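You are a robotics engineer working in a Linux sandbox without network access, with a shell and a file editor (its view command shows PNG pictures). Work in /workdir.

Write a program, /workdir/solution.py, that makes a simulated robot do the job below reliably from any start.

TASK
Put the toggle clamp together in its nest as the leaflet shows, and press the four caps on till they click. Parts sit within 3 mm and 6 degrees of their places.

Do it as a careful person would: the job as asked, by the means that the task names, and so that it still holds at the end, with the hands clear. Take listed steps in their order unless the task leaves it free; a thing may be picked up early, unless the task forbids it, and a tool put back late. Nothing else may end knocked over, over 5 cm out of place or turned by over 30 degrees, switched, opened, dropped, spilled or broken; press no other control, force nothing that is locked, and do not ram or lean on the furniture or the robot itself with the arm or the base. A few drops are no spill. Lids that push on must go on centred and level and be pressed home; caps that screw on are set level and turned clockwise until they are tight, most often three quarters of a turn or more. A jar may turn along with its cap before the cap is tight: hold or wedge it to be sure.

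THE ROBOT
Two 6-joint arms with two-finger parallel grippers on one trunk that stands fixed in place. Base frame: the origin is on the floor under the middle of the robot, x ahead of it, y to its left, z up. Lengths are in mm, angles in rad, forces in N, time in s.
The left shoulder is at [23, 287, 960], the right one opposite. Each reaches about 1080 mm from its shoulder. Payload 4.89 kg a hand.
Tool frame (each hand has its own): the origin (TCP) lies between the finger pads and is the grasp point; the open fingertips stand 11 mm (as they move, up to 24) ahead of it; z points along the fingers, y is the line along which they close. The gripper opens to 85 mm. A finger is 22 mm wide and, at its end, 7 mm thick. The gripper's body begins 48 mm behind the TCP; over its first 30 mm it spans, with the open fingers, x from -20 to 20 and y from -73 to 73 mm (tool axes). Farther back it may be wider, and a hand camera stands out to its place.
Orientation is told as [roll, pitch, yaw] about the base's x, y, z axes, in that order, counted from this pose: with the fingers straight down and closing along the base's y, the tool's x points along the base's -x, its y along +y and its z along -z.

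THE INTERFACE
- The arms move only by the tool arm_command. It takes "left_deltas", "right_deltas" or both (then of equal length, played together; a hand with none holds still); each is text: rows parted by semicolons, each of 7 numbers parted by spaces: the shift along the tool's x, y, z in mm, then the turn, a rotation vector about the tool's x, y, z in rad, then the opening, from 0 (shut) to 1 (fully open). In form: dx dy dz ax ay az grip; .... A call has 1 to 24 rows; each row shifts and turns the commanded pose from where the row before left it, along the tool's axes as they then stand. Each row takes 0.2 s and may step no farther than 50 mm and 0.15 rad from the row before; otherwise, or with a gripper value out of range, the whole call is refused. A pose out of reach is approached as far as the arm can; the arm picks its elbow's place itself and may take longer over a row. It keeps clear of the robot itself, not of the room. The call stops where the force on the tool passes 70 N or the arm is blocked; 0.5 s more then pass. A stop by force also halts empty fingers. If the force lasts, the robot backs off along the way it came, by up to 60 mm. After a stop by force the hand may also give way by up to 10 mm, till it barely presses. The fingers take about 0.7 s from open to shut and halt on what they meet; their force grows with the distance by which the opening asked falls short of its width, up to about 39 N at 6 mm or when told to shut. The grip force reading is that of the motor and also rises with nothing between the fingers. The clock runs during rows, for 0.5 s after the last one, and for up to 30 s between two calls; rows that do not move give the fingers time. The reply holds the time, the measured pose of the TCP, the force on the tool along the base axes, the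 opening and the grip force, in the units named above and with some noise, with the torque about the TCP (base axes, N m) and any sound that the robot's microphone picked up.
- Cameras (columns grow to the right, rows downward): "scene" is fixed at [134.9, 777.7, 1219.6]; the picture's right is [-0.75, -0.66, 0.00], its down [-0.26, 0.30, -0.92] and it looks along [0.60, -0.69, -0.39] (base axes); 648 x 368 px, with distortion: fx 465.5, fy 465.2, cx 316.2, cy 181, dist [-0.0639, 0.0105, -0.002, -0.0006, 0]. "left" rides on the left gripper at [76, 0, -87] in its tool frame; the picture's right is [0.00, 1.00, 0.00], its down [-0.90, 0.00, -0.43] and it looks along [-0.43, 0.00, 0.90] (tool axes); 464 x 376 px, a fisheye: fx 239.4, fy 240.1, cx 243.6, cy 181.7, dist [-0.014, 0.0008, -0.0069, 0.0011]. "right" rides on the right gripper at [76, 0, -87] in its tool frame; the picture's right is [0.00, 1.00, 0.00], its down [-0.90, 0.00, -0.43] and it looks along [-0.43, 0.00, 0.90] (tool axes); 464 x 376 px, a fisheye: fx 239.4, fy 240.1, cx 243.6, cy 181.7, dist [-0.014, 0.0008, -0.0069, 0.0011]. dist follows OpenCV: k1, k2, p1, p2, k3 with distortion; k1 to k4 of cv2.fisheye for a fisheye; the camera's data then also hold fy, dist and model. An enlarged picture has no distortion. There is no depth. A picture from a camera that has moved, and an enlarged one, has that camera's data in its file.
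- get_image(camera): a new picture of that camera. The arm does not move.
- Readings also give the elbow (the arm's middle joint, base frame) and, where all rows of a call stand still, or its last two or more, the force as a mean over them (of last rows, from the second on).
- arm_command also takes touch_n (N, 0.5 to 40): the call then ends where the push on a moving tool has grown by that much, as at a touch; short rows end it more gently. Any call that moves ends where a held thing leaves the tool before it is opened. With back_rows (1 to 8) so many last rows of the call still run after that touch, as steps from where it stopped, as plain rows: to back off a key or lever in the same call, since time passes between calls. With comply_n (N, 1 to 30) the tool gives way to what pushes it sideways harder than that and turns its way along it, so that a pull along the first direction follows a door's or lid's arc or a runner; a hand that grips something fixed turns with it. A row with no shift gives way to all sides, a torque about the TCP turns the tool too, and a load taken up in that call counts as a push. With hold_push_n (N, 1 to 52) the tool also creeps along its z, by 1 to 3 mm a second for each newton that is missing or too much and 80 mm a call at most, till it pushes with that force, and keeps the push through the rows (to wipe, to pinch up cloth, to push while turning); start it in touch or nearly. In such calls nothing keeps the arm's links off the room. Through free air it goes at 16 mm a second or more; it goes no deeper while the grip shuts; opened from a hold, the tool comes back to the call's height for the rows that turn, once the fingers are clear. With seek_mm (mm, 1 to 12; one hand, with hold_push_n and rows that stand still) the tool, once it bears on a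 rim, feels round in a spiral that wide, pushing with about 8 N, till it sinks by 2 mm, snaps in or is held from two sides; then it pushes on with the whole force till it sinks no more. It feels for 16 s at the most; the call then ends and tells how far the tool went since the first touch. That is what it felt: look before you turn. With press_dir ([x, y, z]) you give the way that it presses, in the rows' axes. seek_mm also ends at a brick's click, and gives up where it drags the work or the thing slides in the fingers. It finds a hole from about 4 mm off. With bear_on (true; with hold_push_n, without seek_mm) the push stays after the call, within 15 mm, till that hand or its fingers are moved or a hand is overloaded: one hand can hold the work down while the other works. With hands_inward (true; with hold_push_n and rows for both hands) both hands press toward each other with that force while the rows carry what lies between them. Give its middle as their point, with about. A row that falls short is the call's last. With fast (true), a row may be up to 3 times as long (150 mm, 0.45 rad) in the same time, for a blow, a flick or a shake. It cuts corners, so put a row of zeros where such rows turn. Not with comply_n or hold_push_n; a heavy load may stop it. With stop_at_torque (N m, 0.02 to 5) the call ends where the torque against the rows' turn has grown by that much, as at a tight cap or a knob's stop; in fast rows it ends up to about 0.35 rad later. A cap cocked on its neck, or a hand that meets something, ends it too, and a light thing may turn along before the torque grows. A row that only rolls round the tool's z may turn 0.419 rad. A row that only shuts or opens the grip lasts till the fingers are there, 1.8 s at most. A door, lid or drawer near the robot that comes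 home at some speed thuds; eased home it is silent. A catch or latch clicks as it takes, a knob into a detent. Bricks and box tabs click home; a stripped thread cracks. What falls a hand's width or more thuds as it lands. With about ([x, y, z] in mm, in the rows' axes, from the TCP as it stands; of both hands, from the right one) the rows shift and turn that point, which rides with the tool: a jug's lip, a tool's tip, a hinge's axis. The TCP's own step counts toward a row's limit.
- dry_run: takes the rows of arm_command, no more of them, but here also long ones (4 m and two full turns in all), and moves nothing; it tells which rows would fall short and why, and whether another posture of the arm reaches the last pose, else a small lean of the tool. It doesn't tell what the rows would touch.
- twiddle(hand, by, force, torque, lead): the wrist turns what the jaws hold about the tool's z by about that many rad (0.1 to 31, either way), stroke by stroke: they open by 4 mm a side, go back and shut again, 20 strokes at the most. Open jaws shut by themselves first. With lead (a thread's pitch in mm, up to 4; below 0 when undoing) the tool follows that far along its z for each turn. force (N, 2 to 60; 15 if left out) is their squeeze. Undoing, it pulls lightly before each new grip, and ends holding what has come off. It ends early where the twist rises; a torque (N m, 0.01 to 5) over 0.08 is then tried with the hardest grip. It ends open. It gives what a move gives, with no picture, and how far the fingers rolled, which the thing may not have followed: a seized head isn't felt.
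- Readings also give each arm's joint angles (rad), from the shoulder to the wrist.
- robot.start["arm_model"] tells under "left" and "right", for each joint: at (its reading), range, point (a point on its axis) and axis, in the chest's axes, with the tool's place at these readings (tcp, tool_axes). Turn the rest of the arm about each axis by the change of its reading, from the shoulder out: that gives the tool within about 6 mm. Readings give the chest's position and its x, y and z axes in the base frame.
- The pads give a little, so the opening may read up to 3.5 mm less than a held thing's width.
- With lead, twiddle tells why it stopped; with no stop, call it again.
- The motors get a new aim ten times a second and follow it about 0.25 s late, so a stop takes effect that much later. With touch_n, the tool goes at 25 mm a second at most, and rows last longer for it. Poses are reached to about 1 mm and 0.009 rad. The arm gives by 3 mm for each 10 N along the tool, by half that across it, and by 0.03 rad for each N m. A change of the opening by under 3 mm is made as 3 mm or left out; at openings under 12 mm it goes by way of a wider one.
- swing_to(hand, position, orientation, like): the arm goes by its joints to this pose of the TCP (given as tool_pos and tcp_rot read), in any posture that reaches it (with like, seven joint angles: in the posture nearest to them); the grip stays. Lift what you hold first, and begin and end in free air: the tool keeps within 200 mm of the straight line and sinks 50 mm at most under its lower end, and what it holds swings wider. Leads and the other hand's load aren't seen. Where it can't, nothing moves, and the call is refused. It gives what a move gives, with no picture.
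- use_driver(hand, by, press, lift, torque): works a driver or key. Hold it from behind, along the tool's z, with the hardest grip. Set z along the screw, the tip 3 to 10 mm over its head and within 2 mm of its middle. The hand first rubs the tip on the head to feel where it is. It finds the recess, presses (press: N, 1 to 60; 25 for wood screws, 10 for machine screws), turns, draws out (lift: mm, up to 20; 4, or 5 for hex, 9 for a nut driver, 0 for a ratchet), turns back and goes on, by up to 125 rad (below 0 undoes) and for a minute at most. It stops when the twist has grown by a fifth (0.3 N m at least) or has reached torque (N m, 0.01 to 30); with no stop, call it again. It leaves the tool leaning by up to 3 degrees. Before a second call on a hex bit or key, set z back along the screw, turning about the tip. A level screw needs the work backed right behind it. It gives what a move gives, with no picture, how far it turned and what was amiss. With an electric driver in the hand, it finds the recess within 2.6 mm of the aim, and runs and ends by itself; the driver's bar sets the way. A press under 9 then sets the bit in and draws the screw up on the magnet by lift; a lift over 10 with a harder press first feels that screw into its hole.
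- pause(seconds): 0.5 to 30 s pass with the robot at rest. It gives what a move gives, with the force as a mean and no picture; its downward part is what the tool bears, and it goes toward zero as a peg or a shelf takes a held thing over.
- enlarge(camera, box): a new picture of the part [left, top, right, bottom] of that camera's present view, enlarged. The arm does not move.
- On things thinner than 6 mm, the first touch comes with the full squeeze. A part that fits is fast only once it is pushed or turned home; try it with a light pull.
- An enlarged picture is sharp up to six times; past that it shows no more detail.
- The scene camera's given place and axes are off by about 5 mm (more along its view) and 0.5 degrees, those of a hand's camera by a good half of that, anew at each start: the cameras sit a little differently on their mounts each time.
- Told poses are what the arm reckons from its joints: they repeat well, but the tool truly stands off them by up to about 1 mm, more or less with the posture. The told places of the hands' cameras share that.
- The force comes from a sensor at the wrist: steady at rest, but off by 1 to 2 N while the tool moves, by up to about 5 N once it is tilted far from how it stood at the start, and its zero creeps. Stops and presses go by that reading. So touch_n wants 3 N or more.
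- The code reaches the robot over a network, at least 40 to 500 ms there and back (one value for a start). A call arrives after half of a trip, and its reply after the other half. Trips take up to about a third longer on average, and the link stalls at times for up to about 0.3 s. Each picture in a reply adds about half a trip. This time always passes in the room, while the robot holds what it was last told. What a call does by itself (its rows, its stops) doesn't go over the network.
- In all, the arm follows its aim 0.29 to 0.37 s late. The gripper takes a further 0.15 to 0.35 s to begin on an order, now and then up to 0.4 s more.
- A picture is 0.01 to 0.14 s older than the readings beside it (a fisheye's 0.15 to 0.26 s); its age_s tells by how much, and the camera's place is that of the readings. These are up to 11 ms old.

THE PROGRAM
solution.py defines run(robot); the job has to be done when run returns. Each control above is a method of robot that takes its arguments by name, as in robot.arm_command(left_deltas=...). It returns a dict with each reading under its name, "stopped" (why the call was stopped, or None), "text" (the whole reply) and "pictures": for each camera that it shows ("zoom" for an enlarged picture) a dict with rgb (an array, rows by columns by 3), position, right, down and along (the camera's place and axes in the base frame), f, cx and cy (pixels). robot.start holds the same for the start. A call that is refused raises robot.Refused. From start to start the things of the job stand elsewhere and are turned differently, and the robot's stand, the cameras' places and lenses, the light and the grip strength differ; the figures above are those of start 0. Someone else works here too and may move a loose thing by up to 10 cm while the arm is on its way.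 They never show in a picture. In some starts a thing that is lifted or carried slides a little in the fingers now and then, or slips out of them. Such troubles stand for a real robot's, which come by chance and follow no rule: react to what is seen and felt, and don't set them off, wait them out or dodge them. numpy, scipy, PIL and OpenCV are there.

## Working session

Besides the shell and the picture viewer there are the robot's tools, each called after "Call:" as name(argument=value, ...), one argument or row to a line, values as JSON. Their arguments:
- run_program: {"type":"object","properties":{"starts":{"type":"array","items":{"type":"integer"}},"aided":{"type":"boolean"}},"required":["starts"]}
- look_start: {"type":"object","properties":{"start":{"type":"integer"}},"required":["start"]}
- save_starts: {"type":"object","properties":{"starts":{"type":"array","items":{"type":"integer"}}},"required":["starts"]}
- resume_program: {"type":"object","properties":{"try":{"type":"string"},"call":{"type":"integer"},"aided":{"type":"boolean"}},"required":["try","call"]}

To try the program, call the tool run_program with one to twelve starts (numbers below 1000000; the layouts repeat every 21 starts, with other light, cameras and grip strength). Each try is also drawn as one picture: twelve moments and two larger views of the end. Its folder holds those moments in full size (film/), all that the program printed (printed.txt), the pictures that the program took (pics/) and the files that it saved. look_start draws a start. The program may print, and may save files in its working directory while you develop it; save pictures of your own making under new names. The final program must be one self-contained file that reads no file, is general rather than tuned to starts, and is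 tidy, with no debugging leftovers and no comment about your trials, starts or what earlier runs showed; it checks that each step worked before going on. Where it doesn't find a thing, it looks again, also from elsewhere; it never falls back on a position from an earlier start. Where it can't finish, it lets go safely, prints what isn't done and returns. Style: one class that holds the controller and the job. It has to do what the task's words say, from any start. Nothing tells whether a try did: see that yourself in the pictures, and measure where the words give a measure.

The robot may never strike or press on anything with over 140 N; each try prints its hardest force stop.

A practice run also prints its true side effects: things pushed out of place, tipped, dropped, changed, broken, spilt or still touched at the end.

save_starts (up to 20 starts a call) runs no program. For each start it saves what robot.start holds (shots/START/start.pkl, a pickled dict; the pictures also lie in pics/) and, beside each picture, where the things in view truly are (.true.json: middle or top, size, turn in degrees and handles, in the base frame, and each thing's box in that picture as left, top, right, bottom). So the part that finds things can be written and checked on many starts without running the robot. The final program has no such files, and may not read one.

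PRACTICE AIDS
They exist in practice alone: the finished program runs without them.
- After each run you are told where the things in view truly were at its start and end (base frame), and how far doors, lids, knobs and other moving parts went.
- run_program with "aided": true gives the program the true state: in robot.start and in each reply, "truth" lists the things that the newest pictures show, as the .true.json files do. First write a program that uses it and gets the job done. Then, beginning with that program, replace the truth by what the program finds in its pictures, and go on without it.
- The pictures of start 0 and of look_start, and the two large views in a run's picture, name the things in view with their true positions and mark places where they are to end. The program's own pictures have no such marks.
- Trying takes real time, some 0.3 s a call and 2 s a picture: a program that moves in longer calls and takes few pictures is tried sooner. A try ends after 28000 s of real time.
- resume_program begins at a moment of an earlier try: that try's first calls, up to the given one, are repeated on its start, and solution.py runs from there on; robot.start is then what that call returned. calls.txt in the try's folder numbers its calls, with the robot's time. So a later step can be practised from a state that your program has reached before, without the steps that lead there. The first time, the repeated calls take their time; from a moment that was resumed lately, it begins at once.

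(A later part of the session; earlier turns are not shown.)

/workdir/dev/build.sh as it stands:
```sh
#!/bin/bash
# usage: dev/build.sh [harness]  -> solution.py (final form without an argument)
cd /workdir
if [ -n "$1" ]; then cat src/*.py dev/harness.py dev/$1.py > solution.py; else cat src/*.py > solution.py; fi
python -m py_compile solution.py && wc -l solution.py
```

```bash
cd /workdir && cat src/40_looking.py src/50_finding.py
```

```text
    # ------------------------------------------------------------ looking

    def view_of(self, picture, camera):
        view = SimpleNamespace(
            name=camera, told=camera_pose(picture), rgb=picture["rgb"], model=picture.get("model"), dist=picture.get("dist"),
            fx=picture["f"], fy=picture.get("fy", picture["f"]), cx=picture["cx"], cy=picture["cy"],
            smooth=cv2.GaussianBlur(np.float32(picture["rgb"]), (0, 0), 0.7), bench_colour=self.bench_colour[camera],
            gap=self.opening(camera) if camera in HANDS else None)
        self.locate(view)
        return view

    def locate(self, view):
        """Set a view's camera and gripper in the nest's frame."""
        view.camera = self.base[view.name] @ view.told @ self.correction[view.name]
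        view.tool = self.base[view.name] @ view.told @ inverse(self.mount[view.name]) if view.name in HANDS else None

    def balance(self, view):
        """Learn the colour of the bench top from a view, if it shows enough of it."""
        low, high = self.bench + [[20], [-20]]
        points = at_height(np.mgrid[low[0]:high[0]:6, low[1]:high[1]:6].reshape(2, -1).T, -PLATE)
        points = points[visible(view, points)]
        if len(points) > 30:
            colours = np.log(sample(view.smooth, project(view, points)[None])[0] + 4)
            off = colours - self.bench_colour[view.name]
            alike = (np.ptp(off, axis=1) < 0.2) & (np.abs(off.mean(1)) < 0.45)
            if alike.mean() > 0.25:
                view.bench_colour = self.bench_colour[view.name] = np.median(colours[alike], 0)

    def wide_view(self, camera):
        view = self.view_of(self.robot.get_image(camera=camera)["pictures"][camera], camera)
        if self.bench is not None:
            self.balance(view)
        return view

    def look(self, hand, target, radius):
        """An enlarged picture of what lies within radius of a point."""
        whole = self.view_of(self.robot.start["pictures"][hand], hand)
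        whole.camera = self.tool(hand) @ self.mount[hand] @ self.correction[hand]
        centre, half = project(whole, target), whole.fx * np.arctan(radius / length(target - whole.camera[:3, 3]))
        size = np.array(whole.rgb.shape[1::-1])
        corners = np.r_[np.clip(centre - half, 0, size - 20), np.clip(centre + half, 20, size)]
        view = self.view_of(self.robot.enlarge(camera=hand, box=[int(c) for c in corners])["pictures"]["zoom"], hand)
        self.balance(view)
        return view

    def viewpoint(self, hand, target, distance, sight=-UP, heading=None, aside=(0.0, 0.15, 0.35)):
        """The cost and the pose of the best place from which to see a point along a line of sight.

        heading is the wanted turn of the tool about the vertical; aside are the angles from the tool's axis,
        toward the fingers, at which the camera may see the point.
        """
        leans = [turn(*lean * np.array([np.cos(a), np.sin(a)])) for lean in np.arange(0.15, 1, 0.15) for a in circle(12)]
        spins = circle(16)
        rotations = (np.array([np.eye(3), *leans])[:, None] @ turns(spins, 2) @ FINGERS_DOWN).reshape(-1, 3, 3)
        sights = np.vstack([rotations @ (-np.sin(a), 0, np.cos(a)) for a in aside])
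        tools = np.tile(np.eye(4), (len(sights), 1, 1))
        tools[:, :3, :3] = np.tile(rotations, (len(aside), 1, 1))
        tools[:, :3, 3] = target - distance * sights - tools[:, :3, :3] @ self.mount[hand][:3, 3]
        joints, easy = self.joints(hand, tools)
        costs = np.arccos(np.clip(sights @ sight, -1, 1))
        if heading is None:
            costs += 0.1 * np.abs(joints - self.joints(hand, self.tool(hand)[None])[0])[:, 3:].sum(1)
        else:
            costs += 1 - np.cos(np.resize(spins, len(costs)) - heading)
        order = np.flatnonzero(easy)[np.argsort(costs[easy])]
        for batch in np.array_split(order, len(order) // 150 + 1) if len(order) else ():
            room, lowest = self.arm_clearance(hand, joints[batch])
            free = batch[(room > 15) & (lowest > CRUISE)]
            if len(free):
                return costs[free[0]], tools[free[0]]
        return np.inf, None

    def go_and_look(self, hand, target, radius, distance, **wishes):
        for farther in (0, 40, 100):
            tool = self.viewpoint(hand, target, distance + farther, **wishes)[1]
            if tool is not None:
                self.travel(hand, tool)
                return self.look(hand, target, radius)
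        raise RuntimeError(f"the {hand} hand cannot look at {np.round(target)}")

    # ------------------------------------------------------------ the workplace

    def find_nest(self, views):
        """Find the blue plate, and make its frame the one in which all poses are told."""
        for view in views:
            self.base[view.name] = np.eye(4)
            self.locate(view)
        centre = np.array([700.0, 0.0, NOMINAL_BENCH_HEIGHT + PLATE])
        postures = [pose(centre, turn(z=yaw)) for yaw in np.radians(np.arange(-170, -5, 6))]
        found = [self.thing("nest", frame) for view in views
                 for _, frame in search(view, self.nest.form, postures, centre, (500, 900), 5)[:1]]
        for nest in found:
            fit(nest, views, (20, 20, 0.1, 1e-4, 1e-4, 0.1), (12, 8, 5))
        merits = [np.mean([agreement(view, nest)[1] for view in views]) for nest in found]
        if max(merits) < 0.2:
            return False
        self.base = {camera: inverse(found[np.argmax(merits)].frame) for camera in self.base}
        for view in views:
            self.locate(view)
        return True

    def find_bench(self, views):
        """Find the edges of the bench to which the nest is bolted."""
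        bench = self.thing("bench", np.eye(4))
        fit(bench, views, (15, 15, 0.1, 1e-4, 1e-4, 0.005), (30, 15, 8))
        self.bench = np.array([bench.form.points.min(0), bench.form.points.max(0)])[:, :2] + bench.frame[:2, 3]
        for view in views:
            self.balance(view)
        return max(agreement(view, bench)[1] for view in views) > 0.2

    def find_leaflet(self, views, step):
        """Find the leaflet, which leans back on its stand, by its pale rim: within some steps of where it is thought to be."""
        rim, ways = trace(LEAFLET_OUTLINE, 20)
        pairs = np.stack([at_height(rim + 0.7 * side * ways[:, ::-1] * (-1, 1), 0) for side in (step, -step)])
        places = self.leaflet.frame[:3, 3] + step * at_height(np.mgrid[-30:31, -20:21].reshape(2, -1).T * (1, 0.7), 0)
        best = (0.0, self.leaflet.frame)
        for yaw in np.arange(-8, 9) * step / 145:
            rotation, merit = turn(z=yaw) @ self.leaflet.frame[:3, :3], 0
            for view in views:
                pixels = project(view, pairs[:, None] @ rotation.T + places[:, None])
                within, without = (sample(view.smooth[..., 2], side) + 4 for side in pixels)
                merit += (ramp(np.log(within / without), 0.05, 0.5) * in_picture(view, pixels).all(0)).mean(1) / len(views)
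            best = max(best, (merit.max(), pose(places[merit.argmax()], rotation)), key=lambda result: result[0])
        self.leaflet.frame = best[1]
        fit(self.leaflet, views, (step, step, 1e-3, 0.01, 0.01, 0.02), (step, 0.6 * step, 0.4 * step))
        return best[0] > 0.2

    def find_workplace(self):
        views = [self.view_of(picture, camera) for camera, picture in self.robot.start["pictures"].items()]
        for _ in range(3):
            self.leaflet = self.thing("leaflet", pose((0, 245, -PLATE), turn(x=LEAFLET_SLOPE)))
            if self.find_nest(views) and self.find_bench(views) and self.find_leaflet(views, 10):
                return
            for hand in HANDS:
                tool = self.tool(hand)
                self.slide(hand, pose(tool[:3, 3] + 40 * UP, tool[:3, :3] @ turn(y=0.2)))
            views = [self.wide_view(camera) for camera in self.base]
        raise RuntimeError("the nest, the bench or the leaflet is not to be seen")

    def calibrate(self, hand):
        """Look at the nest from several sides to learn where it stands and how the hand's camera sits."""
        target = np.array([35.0, 35.0, 15.0])
        if self.viewpoint(hand, target, 230)[0] > 0.7:
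            return
        sides = ((0, 0, 1.6), (0, 0.7, 1.6), (0.6, 0, 0.2), (-0.4, 0, 0.2), (-0.6, 0, 2.9), (0.4, 0, 2.9))
        for distance in (200, 240):
            views = [self.go_and_look(hand, target, 85, distance, sight=unit(np.array([x, y, -1])), heading=heading)
                     for x, y, heading in sides]
            nest = self.thing("nest", np.eye(4))
            correction = fit_camera(nest, views)
            if sorted(agreement(view, nest)[0] for view in views)[1] > 0.65:
                self.base[hand] = inverse(nest.frame) @ self.base[hand]
                self.correction[hand] = self.correction[hand] @ correction
                self.hands[hand] = views
                return

    def feel_bench(self, hand):
        """Touch the bench, whose height pictures tell less well, and set the hand's camera by it."""
        self.gap[hand] = gap = 20.0
        spots = at_height(np.mgrid[-150:151:30, -170:-59:22].reshape(2, -1).T, fingertip(gap) - PLATE)
        tools = np.array([pose(spot, turn(z=yaw) @ FINGERS_DOWN) for spot in spots for yaw in circle(4)])
        costs = self.strain(hand, shifted(tools, 3 * UP), gap, self.obstacles(), True) + length(tools[:, :2, 3], axis=1) / 1000
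        for tool in tools[np.argsort(costs)[:min(np.isfinite(costs).sum(), 15):5]]:
            self.travel(hand, self.above(tool, gap))
            if not self.slide(hand, shifted(tool, 5 * UP), 5, touch_n=TOUCH):
                self.slide(hand, shifted(tool, -4 * UP), 0.5, touch_n=3)
                self.slide(hand, shifted(self.tool(hand), -1.5 * UP))
            rise = (self.tool(hand) - tool)[2, 3]
            self.withdraw(hand, gap)
            if abs(rise) < 2:
                views, nest = self.hands[hand], self.thing("nest", np.eye(4))
                self.base[hand] = shifted(self.base[hand], -rise * UP)
                for view in views:
                    self.locate(view)
                fit(nest, views, (3, 3, 1e-3, 1e-4, 1e-4, 0.02), (1.5, 1, 0.7, 0.5, 0.5), camera_spread=CAMERA_SPREAD)
                self.correction[hand] = inverse(self.base[hand] @ views[0].told) @ views[0].camera
                self.base[hand] = inverse(nest.frame) @ self.base[hand]
                break
        self.gap[hand] = FULL_GAP

    def tiles(self):
        """Points of the bench from which pictures cover all that the hands can reach."""
        low, high = self.bench
        columns = np.linspace(low[0] + 200, high[0] - 175, 5)
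        return [np.array([x, y, -PLATE]) for k, x in enumerate(columns) for y in (low[1] + 135, low[1] + 360)[::(-1) ** k]]

    def best_hand(self, target, distance, **wishes):
        """The hand that can best look at a point."""
        return min(self.hands, key=lambda hand: self.viewpoint(hand, target, distance, **wishes)[0]
                   + length(carry(inverse(self.base[hand]), target) - ARM_BASE[hand]) / 2000)

    # ------------------------------------------------------------ finding the parts

    def cells(self, points):
        """Where points lie in a map of heights."""
        spots = np.clip(points[..., :2] - self.bench[0] + 20.5, 0, (1259, 759)).astype(int)
        return spots[..., 0], spots[..., 1]

    def heights(self, things):
        """A map of the bench with these things on it, a cell a millimetre."""
        result = np.full((1260, 760), -PLATE, np.float32)
        for thing in things:
            points = carry(thing.frame, thing.form.skin)
            np.maximum.at(result, self.cells(points), np.float32(points[:, 2]))
        return result

    def fixtures(self):
        return [self.nest] + [thing for thing in self.things if thing.name in FIXTURES]

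    def neighbours(self, thing):
        """The other things that may hide some of a thing."""
        return [other for other in [self.nest, *self.things] if other is not thing and
                length(middle_of(other) - middle_of(thing)) < other.form.radius + thing.form.radius]

    def blobs(self, view, wood=False):
        """The patches of a view that no known thing explains, the largest first; with wood, the wooden ones."""
        centre = on_level(view, [np.divide(view.rgb.shape[1::-1], 2)], 0)[0]
        shrink = min(1.0, 1.1 / pixels_per_mm(view, centre))
        small = cv2.resize(view.smooth, None, fx=shrink, fy=shrink, interpolation=cv2.INTER_AREA)
        pixels = (np.indices(small.shape[:2]).reshape(2, -1).T[:, ::-1] + 0.5) / shrink - 0.5
        places = on_level(view, pixels, -PLATE)
        free = (places[:, :2] > self.bench[0] + 8).all(1) & (places[:, :2] < self.bench[1] - 15).all(1)
        free &= (np.abs(carry(inverse(self.leaflet.frame), places) - STAND_MIDDLE) > np.add(STAND_EXTENT, 4)).any(1)
        free = (free & ~behind_gripper(view, places, 2.5)).reshape(small.shape[:2])
        surfaces = []
        for thing in [self.leaflet, self.nest, *self.things]:
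            if not in_picture(view, project(view, carry(thing.frame, thing.form.sparse))).any():
                continue
            for plain in (True, False):
                skins = [solid.skin for solid in thing.form.solids if plain == (solid.colour in ("wood", "blue"))]
                if skins:
                    cover = silhouette(view, carry(thing.frame, np.vstack(skins)), shrink)
                    cv2.fillPoly(cover, cv2.findContours(cover, cv2.RETR_EXTERNAL, cv2.CHAIN_APPROX_SIMPLE)[0], 1)
                    inner = cv2.erode(cover, disc(2)) > (not plain)
                    free &= inner | (cv2.dilate(cover, disc(6 if thing is self.leaflet else 2.5)) == 0)
                    surfaces.append(inner)
        surfaces.append(~np.any([~free, *surfaces], 0))
        if wood:
            odd = free & surfaces[-1] & (likeness(view, small, "wood") > 0.5)
        else:
            odd = np.any([standing_out(np.dstack(tints(view, small)), free & surface) for surface in surfaces], 0)
        odd = cv2.morphologyEx(cv2.morphologyEx(np.uint8(odd), cv2.MORPH_CLOSE, disc(1)), cv2.MORPH_OPEN, disc(1.5))
        count, labels = cv2.connectedComponents(odd)
        found = []
        for mask in (labels == label for label in range(1, count)):
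            spots = on_level(view, pixels[mask.ravel()], 0)
            area = mask.sum() / (shrink * pixels_per_mm(view, spots.mean(0))) ** 2
            if area > (2500 if wood else 40):
                found.append(SimpleNamespace(view=view, mask=mask, shrink=shrink, area=area, centre=spots.mean(0),
                                             extent=np.ptp(spots[:, :2], axis=0) / 2, colours=small[mask],
                                             cut=mask[[0, -1]].any() or mask[:, [0, -1]].any()))
        return sorted(found, key=lambda blob: -blob.area)

    def postures(self, name, level):
        """The ways in which a part may rest on a level."""
        form, result = self.shapes[name], []
        for tilt in TILTS.get(name, (0,)):
            rotation = turn(x=np.radians(tilt))
            count = 1 if name in SMALL and tilt == 0 else 24 if name in SMALL else 48
            rise = level - (form.skin @ rotation[2]).min()
            result += [pose(rise * UP, turn(z=yaw) @ rotation) for yaw in circle(count)]
        return result

    def lay_down(self, thing, ground, eye):
        """Move a thing along the line of sight till it rests on the ground."""
        for _ in range(2):
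            points, sight = carry(thing.frame, thing.form.sparse), eye - middle_of(thing)
            lowest = carry(thing.frame, thing.form.skin)[:, 2].min()
            rise = max(np.max(ground[self.cells(points)] - points[:, 2]) - 0.5, ground[self.cells(points)].min() - lowest)
            thing.frame = shifted(thing.frame, rise * sight / sight[2])

    def refine(self, thing, views, reaches=None):
        """Fit a resting thing to the views that show it (without reaches, thoroughly) and note how well they bear it out."""
        corners = carry(thing.frame, thing.form.sparse[::len(thing.form.sparse) // 40 | 1])
        shares = np.array([visible(view, corners).mean() for view in views])
        views = [view for view, share in zip(views, shares) if share > 0.25 * shares.max()]
        shares, others = shares[shares > 0.25 * shares.max()], self.neighbours(thing)
        height, tilt = (6, 0.12) if thing.name == "lower cheek" else (0.3, 0.002 if thing.name in (*SMALL, *FIXTURES) else 0.03)
        spread = np.array([4, 4, height, tilt, tilt, 0.2])
        if reaches is None:
            match(thing, views, spread / 2, spread * (1, 1, 1, 1, 1, 0.3), others)
        else:
            fit(thing, views, spread, reaches, others)
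        if thing.name == "cap":
            turn_cap(thing, views)
        marks = [agreement(view, thing, others) for view in views]
        thing.edges, thing.colours = np.average(marks, 0, shares) if views else (0.0, 0.0)

    def identify(self, blob, names, views):
        """The thing that best explains a blob, if any does."""
        view, found = blob.view, []
        eye = view.camera[:3, 3]
        ground = cv2.erode(self.heights(self.fixtures()), disc(2))
        for name in names:
            form, level = self.shapes[name], -PLATE if name in FIXTURES else min(ground[self.cells(blob.centre)], 0)
            centre = eye + (blob.centre - eye) * (eye[2] - level - min(form.radius, 6)) / eye[2]
            step = np.clip(form.radius / 25, 0.7, 4)
            reach = np.minimum(blob.extent, 60) + (0.7 * form.radius if blob.cut or name not in SMALL else 6)
            frames = []
            for _, frame in search(view, form, self.postures(name, level), centre, reach, step):
                alike = [other for other in frames if abs(other[2, 2] - frame[2, 2]) < 0.5]
                if len(alike) < 3 - (name in SMALL) and all(pose_gap(form, frame, other) > 0.4 * form.radius for other in alike):
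                    frames.append(frame)
            if name in FIXTURES:
                frames += [frame @ pose(rotation=turn(z=np.pi)) for frame in frames]
            for frame in frames:
                thing = self.thing(name, frame)
                if name not in FIXTURES:
                    self.lay_down(thing, ground, eye)
                self.refine(thing, views, np.array([2.5, 2, 1.4, 1, 0.7]) * step)
                cover = silhouette(view, carry(thing.frame, form.skin), blob.shrink) > 0
                thing.overlap = (cover & blob.mask).sum() / (cover | blob.mask).sum()
                thing.merit = thing.edges + 0.6 * thing.colours + 0.6 * thing.overlap
                found.append(thing)
        found = [thing for thing in found if thing.edges > 0.55 and thing.overlap > 0.25 and thing.merit > 1.25]
        best = max(found, key=lambda thing: thing.merit, default=None)
        if best is not None and best.name == "rest":
            best.frame = max((best.frame @ pose((x, 0, 0)) for x in range(-90, 91, 3)),
                             key=lambda frame: sum(woodiness(view, carry(frame, best.form.sparse[::5])) for view in views))
            self.refine(best, views, (5, 3, 2))
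        elif best is not None and best.name == "lower cheek":
            self.refine(best, views)
        return best

    def suspects(self, blob):
        """The names of the parts that a blob's size and colours allow."""
        area = {material: blob.area * likeness(blob.view, blob.colours, material).mean()
                for material in ("steel", "red", "brass", "bronze", "dark")}
        small = blob.area < 1200
        allowed = {"pin": small and area["brass"] > 15, "bush": small and area["bronze"] + area["dark"] > 15,
                   "cap": small and area["dark"] > 30, "link": area["brass"] + area["steel"] * small > 120,
                   "handle": area["red"] > 200, "spindle": area["steel"] > 200, "arm": area["steel"] > 500,
                   "lower cheek": area["steel"] > 900, "upper cheek": area["steel"] > 900}
        return [name for name in allowed if allowed[name]]

    def take_stock(self, views):
        """Add to the known things all that the views show; return the blobs that stay unexplained."""
        for wood in (True, False):
            pending, riddles = {id(view): self.blobs(view, wood) for view in views}, []
            while any(pending.values()):
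                blob = max((blobs[0] for blobs in pending.values() if blobs), key=lambda blob: blob.area / (1 + 3 * blob.cut))
                thing = self.identify(blob, FIXTURES if wood else self.suspects(blob), views)
                if thing is None or not self.admit(thing):
                    riddles.append(pending[id(blob.view)].pop(0))
                    continue
                for view in views:
                    if visible(view, carry(thing.frame, thing.form.sparse)).any():
                        pending[id(view)] = [new for new in self.blobs(view, wood) if not any(
                            old.view is view and (old.mask & new.mask).sum() > 0.8 * old.mask.sum() for old in riddles)]
        return riddles

    def admit(self, thing):
        """Take a thing into the stock, unless a known one fills its place."""
        if any(other.name == thing.name and length(middle_of(other) - middle_of(thing)) < 8 for other in self.things):
            return False
        if thing.name in GRIPS:
            thing.extra = self.spare(thing.name) >= sum(other.extra for other in self.loose() if other.name == thing.name)
        self.things.append(thing)
        return True

    def forget(self, thing):
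        self.things = [other for other in self.things if other is not thing]

    def review(self, views):
        """Bring the stock up to date with what the views show."""
        doubted = []
        for thing in [thing for thing in self.things if not thing.fitted]:
            points = carry(thing.frame, thinned(thing.form.sparse, 5))
            if max(visible(view, points).mean() for view in views) > (0.3 if thing.name in FIXTURES else 0.85):
                self.refine(thing, views, (3, 2, 1.4, 1, 0.7))
                if thing.name not in FIXTURES and (thing.edges < 0.8 or thing.colours < 0.3 or "cheek" in thing.name):
                    doubted.append(thing)
        for thing in doubted:
            self.forget(thing)
        self.take_stock(views)
        for thing in doubted:
            taken = any(length(middle_of(other) - middle_of(thing)) < 0.8 * thing.form.radius for other in self.loose())
            if thing.edges > 0.55 and thing.colours > 0.3 and not taken:
                self.things.append(thing)
            elif not taken:
                self.lost.append(middle_of(thing))

    def overlook(self, point, sight=-UP):
        wishes = {"aside": (0.14,), "sight": sight}
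        return self.go_and_look(self.best_hand(point, 380, **wishes), point, 150, 380, **wishes)

    def survey(self, sight=-UP):
        """Look over the whole bench."""
        views = [self.overlook(tile, sight) for tile in self.tiles()]
        self.find_bench(views)
        self.find_leaflet(views, 3)
        self.review(views)

    def inspect(self, part, hand):
        """Look closely at a part and around it; also at the inside of a cheek's flange and the ends of a lying cap."""
        sides, radius = [0 * UP], part.form.radius
        if "cheek" in part.name:
            sides.append(0.7 * part.frame[:3, 1])
        elif part.name == "cap" and abs(part.frame[2, 2]) < 0.5:
            sides += [part.frame[:3, 2], -part.frame[:3, 2]]
        views = [self.go_and_look(hand, middle_of(part), radius + 28, 170 + radius, sight=-unit(UP + side)) for side in sides]
        self.review(views)
        return views

    def tumbled_pin(self, views):
        """An unknown pin that lies or leans anyhow among the sockets, if the views show brass along one."""
        masks = [np.float32(likeness(view, view.smooth, "brass")) for view in views]
        filled = np.maximum(cv2.dilate(self.heights(self.things), disc(3)), self.heights([self.nest])) + 2

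        def brass(points):
            shades = [sample(mask, project(view, points)) for view, mask in zip(views, masks)]
            return np.mean(shades, 0) * (points[..., 2] > filled[self.cells(points)])
        spots = np.mgrid[4:41:2.5, -38:99:2.5, -40:91:2.5].reshape(3, 15, -1).T[..., ::-1]
        spots = spots[brass(spots) > 0.5]
        if not len(spots):
            return None
        spots = spots[::len(spots) // 2000 + 1]
        leans = np.array([turn(z=yaw) @ turn(x=lean) for lean in np.arange(0.1, 1.6, 0.2) for yaw in circle(int(4 + 26 * np.sin(lean)))])
        merits = np.array([brass(spots[:, None] + np.outer(np.linspace(-16, 16, 9), lean[:, 2])).mean(1) for lean in leans])
        best, found = np.transpose(np.unravel_index(np.argsort(-merits.ravel())[:90:6], merits.shape)), []
        for (lean, spot), flip in product(best, circle(2)):
            pin = self.thing("pin", pose(spots[spot], leans[lean] @ turn(x=flip)) @ pose((0, 0, -18)))
            others = self.neighbours(pin)
            fit(pin, views, (3, 3, 3, 0.2, 0.2, 0.2), (4, 3, 2, 1.4, 1, 0.7), others)
            pin.edges, pin.colours = np.mean([agreement(view, pin, others) for view in views], 0)
            found.append(pin)
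        pin = max(found, key=lambda pin: pin.edges + 0.6 * pin.colours)
        return pin if pin.edges > 0.7 and pin.colours > 0.3 else None

    def check_pins(self):
        """See how the pins stand while no plate holds them in their sockets: a knock may leave one askew or throw it out."""
        if any(thing.fitted and thing.name == "link" for thing in self.things):
            return
        target = np.array([20.0, 30.0, 25.0])
        hand = self.best_hand(target, 200)
        views = [self.go_and_look(hand, target, 80, 200, sight=unit(np.array(sight))) for sight in SLANTS]
        for part in [thing for thing in self.things if thing.name in SMALL and length(middle_of(thing) - target) < 70]:
            seat = part.frame
            if not (part.fitted and match(part, views, *SEAT_SPREADS, self.neighbours(part)) > 0.6 and lies_in(part, seat)):
                self.forget(part)
            part.frame = seat
        for _ in range(4):
            pin = self.tumbled_pin(views)
            if pin is None or not self.admit(pin):
                break
        self.review(views)

    def spare(self, name):
        """How many more loose parts of a kind are known than are needed."""
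        return sum(thing.name == name for thing in self.loose()) - sum(step[0] == name for step in self.steps_left())

    def look_for(self, enough):
        """Look for parts till there are enough: among kinds that seem too many, where one went missing, all over the bench."""
        for sight in (None, (0.3, 0.4, -1), (-0.4, 0.2, -1), (0, 0, -1)):
            if sight is not None and not enough():
                self.survey(unit(np.array(sight)))
            for thing in sorted(self.loose(), key=lambda thing: thing.edges + thing.colours):
                if not enough() and self.spare(thing.name) > 0:
                    self.inspect(thing, self.best_hand(middle_of(thing), 220))
            while self.lost and not enough():
                self.review([self.overlook(self.lost.pop())])
        return enough()
```

```bash
cd /workdir && cat src/60_planning.py src/70_job.py src/90_run.py dev/harness.py
```

```text
    # ------------------------------------------------------------ planning

    def obstacles(self, *ignored):
        """Maps of the heights of all things but the ignored ones, each with the things made wider by some more."""
        heights = self.heights([thing for thing in [self.nest, *self.things] if all(thing is not i for i in ignored)])
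        return [cv2.dilate(heights, disc(radius)) for radius in (0, 1, 2.2, 5)]

    def crowding(self, tools, skin, maps):
        """The cost of how near a skin comes to the obstacles at these poses."""
        points = carry_all(np.float32(tools), np.float32(skin))
        cells = self.cells(points)
        gaps = np.array([(points[..., 2] - heights[cells]).min(1) for heights in maps])
        return np.where(gaps[0] < 0.4, np.inf, 0.4 * ramp(gaps[0], 2, 0.4) + (2, 0.8, 0.3) @ (gaps[1:] < 0.4))

    def strain(self, hand, tools, width, maps, thorough):
        """The cost of bringing the gripper down to these poses: of its fingertips alone, or thoroughly."""
        costs = np.full(len(tools), np.inf)
        tilt = np.arccos(np.clip(-tools[:, 2, 2], -1, 1))
        good = np.flatnonzero((tilt < 1.2) & (np.abs(tools[:, 2, 1]) < 0.45))
        if len(good):
            (low, easy), (high, easy_above) = (self.joints(hand, at) for at in (tools[good], self.above(tools[good], width)))
            easy &= easy_above & (np.abs(low - high)[:, 5] < 1)
            good, low, high = good[easy], low[easy], high[easy]
        if len(good):
            skin = gripper_skin(width) if thorough else fingertip_corners(width)
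            costs[good] = (self.crowding(tools[good], skin, maps) + 0.6 * tilt[good] + 0.4 * ramp(low[:, 2], 0.55, 0.28)
                           + 0.08 * np.abs(low[:, 5]))
            if thorough:
                room = np.minimum(*(self.arm_clearance(hand, joints, width + 2 * PLAY)[0] for joints in (low, high)))
                sight = carry_all(tools[good], np.linspace(0.2, 0.9, 30)[:, None] * self.mount[hand][:3, 3])
                blind = (sight[..., 2] < maps[-1][self.cells(sight)]).any(1)
                costs[good] += np.where(room < 4, np.inf, ramp(room, 25, 4)) + 0.8 * blind + self.bad_luck(tools[good])
        return costs

    def bad_luck(self, tools):
        """The cost of poses that are like ones at which something has failed."""
        return sum(ramp(length((tools - tool)[:, :3, 3], axis=1), 20, 8) * ramp(length((tools - tool)[:, :3, :3], axis=(1, 2)), 1, 0)
                   for tool in self.setbacks)

    def above(self, tools, width):
        """The poses straight above these at which the gripper may travel."""
        corners = np.vstack([box_skin(corners, 200) for corners in gripper_boxes(width)])
        lowest = (tools[..., 2, :3] @ corners.T).min(-1) + tools[..., 2, 3]
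        return shifted(tools, np.maximum(CRUISE + 12 - lowest, 30)[..., None] * UP)

    def least_strain(self, hand, frames, costs, holds, width, maps, limits):
        """For each hold: the least cost of having a part at one of the frames, if under its limit, and at which."""
        tools, columns = frames[:, None] @ holds, np.arange(len(holds))
        totals, unsure = np.full(tools.shape[:2], np.inf), costs[:, None] < limits
        totals[unsure] = costs[np.nonzero(unsure)[0]] + self.strain(hand, tools[unsure], width, maps, False)
        while True:
            rows = totals.argmin(0)
            new = unsure[rows, columns] & (totals[rows, columns] < limits)
            if not new.any():
                return totals[rows, columns], rows
            at = rows[new], columns[new]
            totals[at], unsure[at] = costs[at[0]] + self.strain(hand, tools[at], width, maps, True), False

    def best_move(self, part, goals, goal_costs, maps, final):
        """The best way for one hand to take a part and set it down at one of the goals, if there is one.

        A small part may be let go a little above its goal where the fingers need the room.
        """
        falls = np.array([0, 3, 6] if part.name == "bush" or part.name == "cap" and not final else [0])
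        sources, ends = twins(part.name, part.frame), np.vstack([shifted(goals, fall * UP) for fall in falls])
        end_costs = np.add.outer(0.25 * falls, np.broadcast_to(goal_costs, len(goals))).ravel()
        best, least = None, 100.0
        for hand, holds in product(self.hands, self.holds[part.name] + ([] if final else self.rough_holds[part.name])):
            for batch in np.array_split(np.argsort(holds.costs), len(holds.costs) // 100 + 1):
                tools, totals = holds.tools[batch], holds.costs[batch]
                taking, source = self.least_strain(hand, sources, np.zeros(len(sources)), tools, holds.width, maps,
                                                   least - totals - end_costs.min())
                placing, end = self.least_strain(hand, ends, end_costs, tools, holds.width, maps, least - totals - taking)
                k = np.argmin(totals + taking + placing)
                if totals[k] + taking[k] + placing[k] < least:
                    least, (fall, goal) = totals[k] + taking[k] + placing[k], divmod(end[k], len(goals))
                    best = SimpleNamespace(part=part, hand=hand, cost=least, width=holds.width, hold=tools[k],
                                           source=sources[source[k]], goal=goals[goal], fall=falls[fall], final=final)
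        return best

    def free_places(self, part):
        """Poses at which a part can rest on the open bench in front of the nest, and their costs."""
        room = cv2.distanceTransform(np.uint8(self.obstacles(part)[0] <= -PLATE), cv2.DIST_L2, 3)
        spots = at_height(np.mgrid[-300:301:15, self.bench[0, 1] + 45:-50:12].reshape(2, -1).T, 0)
        afar = sum(ramp(length(carry(inverse(self.base[hand]), spots)[:, :2] - ARM_BASE[hand][:2], axis=1), 780, 1000)
                   for hand in self.hands) + length(spots - (40, -100, 0), axis=1) / 700
        frames, costs, seat = [], [], next(seat for name, seat in STEPS if name == part.name)
        for posture in self.postures(part.name, -PLATE)[::1 if part.name in SMALL else 2]:
            points = carry(posture, thinned(part.form.sparse, 6))
            points = points - points.mean(0) * (1, 1, 0) + spots[:, None]
            clear = np.minimum(room[self.cells(points)], points[..., 1] - self.bench[0, 1] - 15).min(1)
            spot = np.argmin(afar + 2 * ramp(clear, 45, 15) + 100 * (clear < 15))
            frame = shifted(posture, points[spot, 0] - carry(posture, thinned(part.form.sparse, 6)[0]))
            askew = Rotation.from_matrix(twins(part.name, frame)[:, :3, :3] @ seat[:3, :3].T).magnitude().min()
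            if clear[spot] >= 15:
                frames += list(twins(part.name, frame))
                costs += [afar[spot] + (3 if part.name in SMALL else 0.5) * askew] * (len(frames) - len(costs))
        return np.array(frames), costs

    def aside(self, part, *ignored):
        """The best way to put a part down where both hands can take it, turned as nearly as may be like its seat."""
        return self.best_move(part, *self.free_places(part), self.obstacles(part, *ignored), False)

    def plan(self, part, seat, choosy=True):
        """The next move that brings a part to its seat or nearer to it; without a seat, out of the way."""
        direct = None if seat is None else self.best_move(part, twins(part.name, seat), 0, self.obstacles(part), True)
        if direct is not None and (direct.cost < 3 or not choosy):
            return direct
        detour = self.aside(part)
        if detour is not None:
            futile = pose_gap(part.form, detour.goal, detour.source) < 10
            return direct if futile or direct is not None and direct.cost < detour.cost + 1.2 else detour
        if direct is None:
            for other in sorted(self.loose(), key=lambda other: length(middle_of(other) - middle_of(part)))[1:4]:
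                if self.aside(part, other) is not None:
                    return self.aside(other)
        return direct

    def loose(self):
        return [thing for thing in self.things if thing.name not in FIXTURES and not thing.fitted]

    # ------------------------------------------------------------ handling

    def gripping(self, hand):
        """Whether the fingers still stand as far apart as the held part is wide."""
        return max(0.4, self.held.width - 4.5) < self.opening(hand) < self.held.width + 4

    def kept(self, hand):
        """Whether the hand still has its part; if not, note where to look for it."""
        if self.held is not None and not self.gripping(hand):
            self.lost.append(self.tool(hand)[:3, 3] * (1, 1, 0))
            self.held = None
        return self.held is not None

    def release(self, hand):
        width, self.held = self.held.width, None
        self.set_gap(hand, width + 2 * PLAY)
        self.withdraw(hand, width)

    def withdraw(self, hand, width):
        """Rise from among the parts, at first along the fingers' faces."""
        tool = self.tool(hand)
        top = self.above(tool, width) if self.held is None else self.above_with_load(tool)
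        start = shifted(tool, 12 * along_pads(tool))
        top[:2, 3] = start[:2, 3]
        self.send(hand, [*np.linspace(tool, start, 4)[1:], *np.linspace(start, top, int(length(top - start) / 15) + 2)[1:]])

    def above_with_load(self, tool):
        lowest = carry(tool @ self.held.in_hand, self.held.form.sparse)[:, 2].min()
        return max(self.above(tool, self.held.width), shifted(tool, (CRUISE - lowest) * UP), key=lambda frame: frame[2, 3])

    def pinpoint(self, part, hand, views):
        """Look at a part from just over its grasp; return whether it still lies as the views showed it."""
        view, before = self.look(hand, middle_of(part), min(part.form.radius + 10, 70)), part.frame
        if len(seen_outline(view, part, [thing for thing in self.things if thing.fitted])[0]) < 15:
            return True
        tilt = 0.1 if part.name == "lower cheek" else 0.002 if part.name in SMALL else 0.015
        match(part, [*views, view], (2, 2, 1, tilt, tilt, 0.05), (3, 3, 4, 0.1, 0.1, 0.05), self.neighbours(part))
        edges, colours = agreement(view, part, self.neighbours(part))
        return edges > 0.5 and colours > 0.2 and pose_gap(part.form, before, part.frame) < 5

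    def reach_for(self, move, views):
        """Bring the open fingers around a part; return whether they got there."""
        hand, part = move.hand, move.part
        grasp = part.frame @ move.hold
        near = shifted(grasp, 10 * along_pads(grasp))
        self.gap[hand] = move.width + 2 * PLAY
        self.travel(hand, shifted(self.above(grasp, move.width), (near - grasp)[:3, 3] * (1, 1, 0)))
        if self.slide(hand, near, 5, touch_n=TOUCH) or not self.pinpoint(part, hand, views):
            return False
        grasp = part.frame @ move.hold
        self.slide(hand, shifted(grasp, 6 * along_pads(grasp)), 2)
        if part.name == "link" or part.name == "lower cheek" and not move.final:  # thin, so held as low as may be
            self.slide(hand, shifted(grasp, -4.5 * UP), 0.6, touch_n=3)
        elif self.slide(hand, grasp, 1, touch_n=TOUCH):
            self.slide(hand, shifted(self.tool(hand), 0.5 * UP))
        return (self.tool(hand) - grasp)[2, 3] < (0.8 if part.name == "link" else 2)

    def pick(self, move, views):
        """Take a part and lift it; return whether the hand has it."""
        hand, part = move.hand, move.part
        part.frame = move.source
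        if not self.reach_for(move, views):
            self.withdraw(hand, move.width)
            return False
        self.set_gap(hand, 0)
        part.in_hand, part.width, part.move = inverse(self.tool(hand)) @ part.frame, move.width, move
        part.in_hand[1] = inverse(move.hold)[1]
        part.in_hand[:3, :3] = Rotation.from_matrix(part.in_hand[:3, :3]).as_matrix()
        self.held = part
        if not self.gripping(hand):
            self.release(hand)
            return False
        self.forget(part)
        self.withdraw(hand, move.width)
        return self.kept(hand)

    def check_hold(self, hand):
        """See how the part sits in the fingers, in which it may have slid; return whether that is clear."""
        part, tool = self.held, self.tool(hand)
        part.frame = tool @ part.in_hand
        view = self.look(hand, middle_of(part), min(part.form.radius + 30, 80))
        across, sight = tool[:3, 1], middle_of(part) - view.camera[:3, 3]
        depth = unit(sight - across * (across @ sight))
        tilt = 0.005 if part.name in ROUND else 0.02
        share = match(part, [view], (0.8, 0.6, 0.15, tilt, tilt, 0.01), (5, 0.6, 5, 0.02, 0.2, 0.02),
                      axes=np.c_[np.cross(across, depth), across, depth])
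        if share > 0.6:
            part.in_hand = inverse(tool) @ part.frame
        return share > 0.6

    def hover(self, hand, goal, height):
        """Carry the held part to a height over a goal; return whether the hand still has it."""
        tool = goal @ inverse(self.held.in_hand)
        self.travel(hand, self.above_with_load(tool))
        if self.kept(hand):
            self.slide(hand, shifted(tool, height * UP), 5, touch_n=TOUCH)
        return self.kept(hand)

    def set_down(self, hand, goal, fall=0):
        """Lower the held part till it rests at a goal, or is a fall above it, and let go; return whether it got there."""
        part = self.held
        if self.hover(hand, goal, fall + 12):
            self.slide(hand, shifted(goal @ inverse(part.in_hand), (fall - 1 if fall else -5) * UP), 0.8, touch_n=TOUCH)
        if not self.kept(hand):
            self.withdraw(hand, part.width)
            return False
        part.frame = self.tool(hand) @ part.in_hand
        self.things.append(part)
        self.release(hand)
        return True

    def insert(self, hand, goal, entry):
        """Lower the held part from the height entry into its seat, feeling for it; return whether it went in."""
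        part = self.held
        tool = goal @ inverse(part.in_hand)

        def short():
            return self.kept(hand) and (self.tool(hand) - tool)[2, 3] > 3.5
        self.slide(hand, shifted(tool, (entry + 3) * UP), 2, touch_n=TOUCH)
        if part.name == "spindle":  # it would turn in the fingers under a push, so it tries places along its axis
            for offset in (0, 0.9, -0.9, 0.45, -0.45, 1.6, -1.6):
                if short():
                    trial = shifted(tool, offset * goal[:3, 2])
                    self.slide(hand, shifted(self.tool(hand), 2.5 * UP), 1)
                    self.slide(hand, shifted(trial, (entry + 1) * UP), 1)
                    self.slide(hand, shifted(trial, -UP), 0.6, touch_n=3)
        else:
            self.slide(hand, shifted(tool, -UP), 1.2, touch_n=5)
            for _ in range(1 if part.name in ROUND else 2):  # a flat part has two holes to find
                if short():
                    self.press(hand, 10, 4, seek_mm=3)
        if short() or not self.kept(hand):
            return False
        if part.name not in ROUND:  # a small stir frees a hole that hangs on the taper of its pin
            here = self.tool(hand)
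            self.send(hand, [shifted(here, spot) for spot in at_height(ring(1.2, count=10), 0)] + [here] * 2)
        return True

    def press_cap(self, hand):
        """Press the held cap on; return whether it clicked."""
        before = self.clicks
        for force in (32, 45):
            if self.clicks == before:
                self.press(hand, force, 12)
        self.slide(hand, shifted(self.tool(hand), 0.3 * UP))
        return self.clicks > before

    def deliver(self, move):
        """Fit the held part into its seat, or else put it back; return whether it is fitted."""
        hand, part, goal = move.hand, self.held, shifted(move.goal, move.fall * UP)
        entry = max({"pin": 20, "spindle": 43}.get(part.name, PIN_TIP) - goal[2, 3], 0)
        for _ in range(2):
            if not self.hover(hand, goal, entry + 8) or not self.check_hold(hand):
                break
            if pose_gap(part.form, part.in_hand, inverse(move.hold)) > 5.5 and np.isinf(
                    self.strain(hand, (goal @ inverse(part.in_hand))[None], move.width, self.obstacles(), True)[0]):
                break
            if self.insert(hand, goal, entry):
                part.clicked = part.name == "cap" and self.press_cap(hand)
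                self.release(hand)
                part.frame = move.goal
                self.things.append(part)
                return self.confirm(part, hand)
            if not self.kept(hand):
                break
            self.withdraw(hand, move.width)
        self.withdraw(hand, move.width)
        if self.kept(hand):
            self.set_down(hand, move.source)
        return False

    def confirm(self, part, hand):
        """Look whether a part lies in its seat, and if it does not, where else."""
        seat, views = part.frame, []
        for sight in SLANTS:
            part.frame = seat
            views.append(self.go_and_look(hand, middle_of(part), max(part.form.radius + 15, 50), 200, sight=unit(np.array(sight))))
            share = match(part, views, *SEAT_SPREADS, self.neighbours(part))
            if share > 0.75 - 0.1 * (len(views) - 1) and lies_in(part, seat):
                part.frame, part.fitted = seat, True
                return True
        if share < 0.6:
            self.forget(part)
            self.lost.append(middle_of(part))
        return False

    # ------------------------------------------------------------ the job

    def in_the_way(self):
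        """The loose parts that lie where the clamp is to be."""
        return [thing for thing in self.loose()
                if (np.abs(carry(thing.frame, thing.form.sparse)[:, :2] - (5, 30)) < (150, 65)).all(1).any()]

    def next_move(self, name, seat, choosy):
        """The part to handle next for a step, and how, if there is a way."""
        if not self.look_for(lambda: any(thing.name == name for thing in self.loose())):
            raise RuntimeError(f"no {name} is to be seen")
        wanted = sorted((thing for thing in self.loose() if thing.name == name),
                        key=lambda thing: (thing.extra, length(middle_of(thing) - seat[:3, 3])))
        strays = [thing for thing in self.in_the_way() if thing is not wanted[0] and not thing.name == name == "pin" and
                  sum(length(tool[:3, 3] - middle_of(thing)) < 25 for tool in self.setbacks) < 5]
        for part, goal in [*((stray, None) for stray in strays), *((part, seat) for part in wanted)]:
            move = self.plan(part, goal, choosy)
            if move is not None:
                return move.part, move
        return wanted[0], None

    def fit_part(self, name, seat):
        """Work on one step of the leaflet; return whether it is done, or else a mishap has broken it off.

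        Every part is looked at closely before it is taken.
        """
        inspected, detours = None, 0
        for _ in range(20):
            part, move = self.next_move(name, seat, detours == 0)
            hand = self.best_hand(middle_of(part), 200) if move is None else move.hand
            if inspected is None or inspected.hand != hand or length(inspected.point - middle_of(part)) > 15:
                inspected = SimpleNamespace(hand=hand, point=middle_of(part), views=self.inspect(part, hand))
                self.find_lost()
                continue
            if move is None or detours > 3:
                break
            if not self.pick(move, inspected.views):
                self.setbacks.append(move.source @ move.hold)
                return False
            if not (self.deliver(move) if move.final else self.set_down(hand, move.goal, move.fall)):
                self.setbacks.append(move.goal @ move.hold)
                return False
            if move.final:
                return True
            inspected, detours = None, detours + (move.part.name == name)
        raise RuntimeError(f"there is no way to fit the {name}")

    def find_lost(self):
        while self.lost:
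            self.review([self.overlook(self.lost.pop())])

    def prepare(self):
        self.find_workplace()
        for hand in HANDS:
            self.calibrate(hand)
        if not self.hands:
            raise RuntimeError("no hand has a clear view of the nest")
        self.survey()
        for hand in self.hands:
            self.feel_bench(hand)
        self.look_for(lambda: all(self.spare(name) >= 0 for name in GRIPS))

    def assemble(self):
        mishaps = 0
        while self.steps_left():
            name, seat = self.steps_left()[0]
            if mishaps > 4 or self.readings["t"] > TIME_LIMIT:
                raise RuntimeError(f"the {name} could not be fitted")
            mishaps = 0 if self.fit_part(name, self.arm_shift() @ seat if name == "spindle" else seat) else mishaps + 1
            if mishaps:
                self.find_lost()
                self.check_pins()

    def steps_left(self):
        fitted = [thing for thing in self.things if thing.fitted]
        return [(name, seat) for name, seat in STEPS if not any(
            thing.name == name and length(middle_of(thing) - carry(seat, thing.form.middle)) < 6 for thing in fitted)]

    def arm_shift(self):
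        """How the arm, which has play on its pins, lies off its seat."""
        arm = next(thing for thing in self.things if thing.name == "arm" and thing.fitted)
        seat, end = arm.frame, carry(arm.frame, (115, -2, 12))
        view = self.go_and_look(next(iter(self.hands)), end, 50, 190)
        fit(arm, [view], (0.3, 1.5, 0.05, 1e-3, 1e-3, 0.015), (2.5, 2, 1.4, 1, 0.7, 0.5), self.neighbours(arm))
        found, arm.frame = arm.frame, seat
        return pose(carry(found, (130.4, -2, 6)) - carry(seat, (130.4, -2, 6)))

    def let_go(self):
        """Put a held part back where it was taken, or else down where it is."""
        if self.held is None:
            return
        hand = self.held.move.hand
        try:
            self.set_down(hand, self.held.move.source)
        except (RuntimeError, self.robot.Refused):
            if self.kept(hand):
                self.slide(hand, shifted(self.tool(hand), -(self.tool(hand)[2, 3] + PLATE) * UP), 4, touch_n=TOUCH)
                self.lost.append(self.tool(hand)[:3, 3] * (1, 1, 0))
                self.release(hand)

    def attempt(self, *tasks):
        """Do some tasks in turn; return whether all of them ended well."""
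        try:
            for task in tasks:
                task()
        except (RuntimeError, self.robot.Refused) as trouble:
            print(f"Trouble: {trouble}.")
            return False
        return True

    def run(self):
        if any(self.attempt(self.prepare) for _ in range(2)):
            if not self.attempt(self.assemble):
                any(self.attempt(self.let_go, self.survey, self.assemble) for _ in range(2))
            self.attempt(self.let_go, lambda: self.travel(HANDS[0], self.parking(HANDS[0])))
        undone = [f"fit the {name}" for name, _ in self.steps_left()]
        undone += ["click a cap home" for thing in self.things if thing.name == "cap" and thing.fitted and not thing.clicked]
        print(f"Not done: {', '.join(undone)}." if undone else "The clamp is assembled and its four caps have clicked.")


def run(robot):
    ClampAssembler(robot).run()


# ================================================================ development harness
import pickle, time, traceback
np.set_printoptions(precision=2, suppress=True, linewidth=200)
_count = [0]
_t0 = time.process_time(); _w0 = time.time()
def log(*a):
    with open('log.txt', 'a') as f: print('[%d %.0f]' % (_count[0], time.time() - _w0), *a, file=f)
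class Counting:
    def __init__(s, robot): s._r = robot; s.start = robot.start; s.Refused = robot.Refused
    def __getattr__(s, name):
        f = getattr(s._r, name)
        def g(**kw):
            _count[0] += 1
            if _count[0] > 1000 or time.time() - _w0 > 3900: raise KeyError('too long')
            r = f(**kw)
            extra = [l for l in r['text'].split('\n') if l.strip() and not l.startswith(('left_', 'right_', 'chest', 't:', 'left joints', 'right joints', 'stops so far'))] if name == 'arm_command' else []
            if r.get('stopped') or extra:
                log('   REPLY', {k: v for k, v in kw.items() if 'deltas' not in k and k != 'press_dir'}, '|', ' / '.join(extra)[:400])
            return r
        return g
def dump(name, obj):
    with open(name + '.pkl', 'wb') as f: pickle.dump(obj, f)
def slim(view):
    return {k: v for k, v in vars(view).items() if k != 'smooth'}
def state(c, full=False):
    return dict(base=c.base, correction=c.correction, bench=c.bench, lost=list(c.lost), setbacks=list(c.setbacks), start_pictures=c.robot.start['pictures'] if full else None, hands={h: None for h in c.hands}, aim=dict(c.aim), clicks=c.clicks, bench_colour=dict(c.bench_colour), gap=dict(c.gap), mount=c.mount,
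                leaflet=None if c.leaflet is None else c.leaflet.frame, readings={k: v for k, v in c.readings.items() if k not in ('pictures', 'arm_model')},
                things=[{k: v for k, v in vars(t).items() if k not in ('form', 'move')} for t in c.things],
                held=None if c.held is None else {k: v for k, v in vars(c.held).items() if k not in ('form', 'move')})
_look = ClampAssembler.look
def _logged_look(self, *a, **k):
    view = _look(self, *a, **k)
    dump('v%04d' % _count[0], dict(view=slim(view), state=state(self)))
    return view
ClampAssembler.look = _logged_look
def wrap(name, before=None, after=None):
    inner = getattr(ClampAssembler, name)
    def outer(self, *a, **k):
        memo = before(self, *a, **k) if before else None
        r = inner(self, *a, **k)
        if after: after(self, memo, r, *a, **k)
        return r
    setattr(ClampAssembler, name, outer)
def diff(a, b, axes, form):
    return (axes.T @ (carry(b, form.middle) - carry(a, form.middle))).round(1), np.degrees(axes.T @ angles(b[:3, :3] @ a[:3, :3].T)).round(1)
_last = {}
_match = match
def match(thing, *a, **k):
    r = _match(thing, *a, **k); _last.update(share=round(float(r), 2), frame=thing.frame); return r
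wrap('fit_part', lambda c, name, seat: (dump('s%04d' % _count[0], state(c, True)), log('STEP', name, seat[:3, 3])))
wrap('feel_bench', lambda c, h: inverse(c.base[h])[2, 3], lambda c, m, r, h: log('felt', h, '%.2f -> %.2f' % (m, inverse(c.base[h])[2, 3])))
wrap('pick', lambda c, move, v: log('MOVE', move.part.name, move.hand, 'final' * move.final, 'cost %.1f' % move.cost, 'fall', move.fall, 'from', middle_of(move.part).round(), 'tilts',
     [round(np.degrees(np.arccos(-(f @ move.hold)[2, 2]))) for f in (move.source, move.goal)]), lambda c, m, r, move, v: log('picked' if r else 'PICK FAILED', c.opening(move.hand)))
wrap('pinpoint', lambda c, p, h, v: p.frame, lambda c, m, r, p, h, v: log('pinpoint' if r else 'PINPOINT FAILED', *diff(m, p.frame, np.eye(3), p.form), _last['share'], 'z %.1f' % p.frame[2, 3]))
wrap('reach_for', None, lambda c, m, r, move, v: log('reached' if r else 'REACH FAILED', (c.tool(move.hand) - move.part.frame @ move.hold)[:3, 3].round(1)))
wrap('check_hold', lambda c, h: c.held.in_hand, lambda c, m, r, h: log('in hand' if r else 'HOLD UNCLEAR', *diff(m, c.held.in_hand, np.eye(3), c.held.form), _last['share']))
wrap('insert', lambda c, h, g, e: g @ inverse(c.held.in_hand), lambda c, m, r, h, g, e: log('inserted' if r else 'INSERT FAILED', (c.tool(h) - m)[:3, 3].round(1), c.readings[f'{h}_wrist_force']))
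wrap('press_cap', lambda c, h: c.tool(h), lambda c, m, r, h: log('clicked' if r else 'NO CLICK', (c.tool(h) - m)[:3, 3].round(1)))
wrap('confirm', lambda c, p, h: p.frame, lambda c, m, r, p, h: log('seated' if r else 'NOT SEATED', p.name, *diff(m, _last['frame'], np.eye(3), p.form), _last['share']))
wrap('set_down', lambda c, h, g, f=0: c.held, lambda c, m, r, h, g, f=0: log('set down', m.name, middle_of(m).round(), 'off', (m.frame - g)[:3, 3].round(1)))
wrap('check_pins', None, lambda c, m, r: log('pins', [(t.fitted, *middle_of(t).round().astype(int).tolist(), round(np.degrees(np.arccos(min(1, t.frame[2, 2])))), round(float(getattr(t, 'edges', 0)), 2)) for t in c.things if t.name == 'pin']))
wrap('arm_shift', None, lambda c, m, r: log('arm shift', r[:3, 3]))
wrap('attempt', None, lambda c, m, r, *t: r or log('TROUBLE', _trouble[-1:]))
_trouble = []
_print = print
def print(*a, **k):
    if 'file' not in k: _trouble.append(traceback.format_exc()[-900:])
    _print(*a, **k)
wrap('look_for', lambda c, e: e() or log('LOOK FOR', {n: c.spare(n) for n in GRIPS if c.spare(n)}))
wrap('survey', None, lambda c, m, r, *a: log('surveyed', stock(c)))
wrap('kept', lambda c, h: c.held, lambda c, m, r, h: (m is not None and not r) and log('LOST', m.name, c.tool(h)[:3, 3].round(), c.opening(h)))
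def stock(c): return [(t.name, *middle_of(t).round().astype(int).tolist()) for t in c.things]
def _changes(c, m, r, v):
    new = stock(c); near = lambda a, l: any(a[0] == b[0] and length(np.subtract(a[1:], b[1:])) < 5 for b in l)
    gone, came = [a for a in m if not near(a, new)], [a for a in new if not near(a, m)]
    if m and (gone or came): log('STOCK -', gone, '+', came)
wrap('review', lambda c, v: stock(c), _changes)
def revive(robot, path, count):
    st = pickle.load(open(path, 'rb'))
    r = Counting(robot); r.start = dict(st['readings'], pictures=st['start_pictures'])
    c = ClampAssembler(r); _count[0] = count
    for k in ('base', 'correction', 'bench', 'hands', 'bench_colour', 'gap', 'mount', 'lost', 'setbacks', 'aim', 'clicks'): setattr(c, k, st[k])
    c.leaflet = c.thing('leaflet', st['leaflet'])
    c.things = [SimpleNamespace(form=c.shapes[t['name']], **t) for t in st['things']]
    return c
```

```bash
cd /workdir && dev/build.sh drop && ls runs | tail -3
```

```text
1899 solution.py
014_start90
014_start91
015_start104
```

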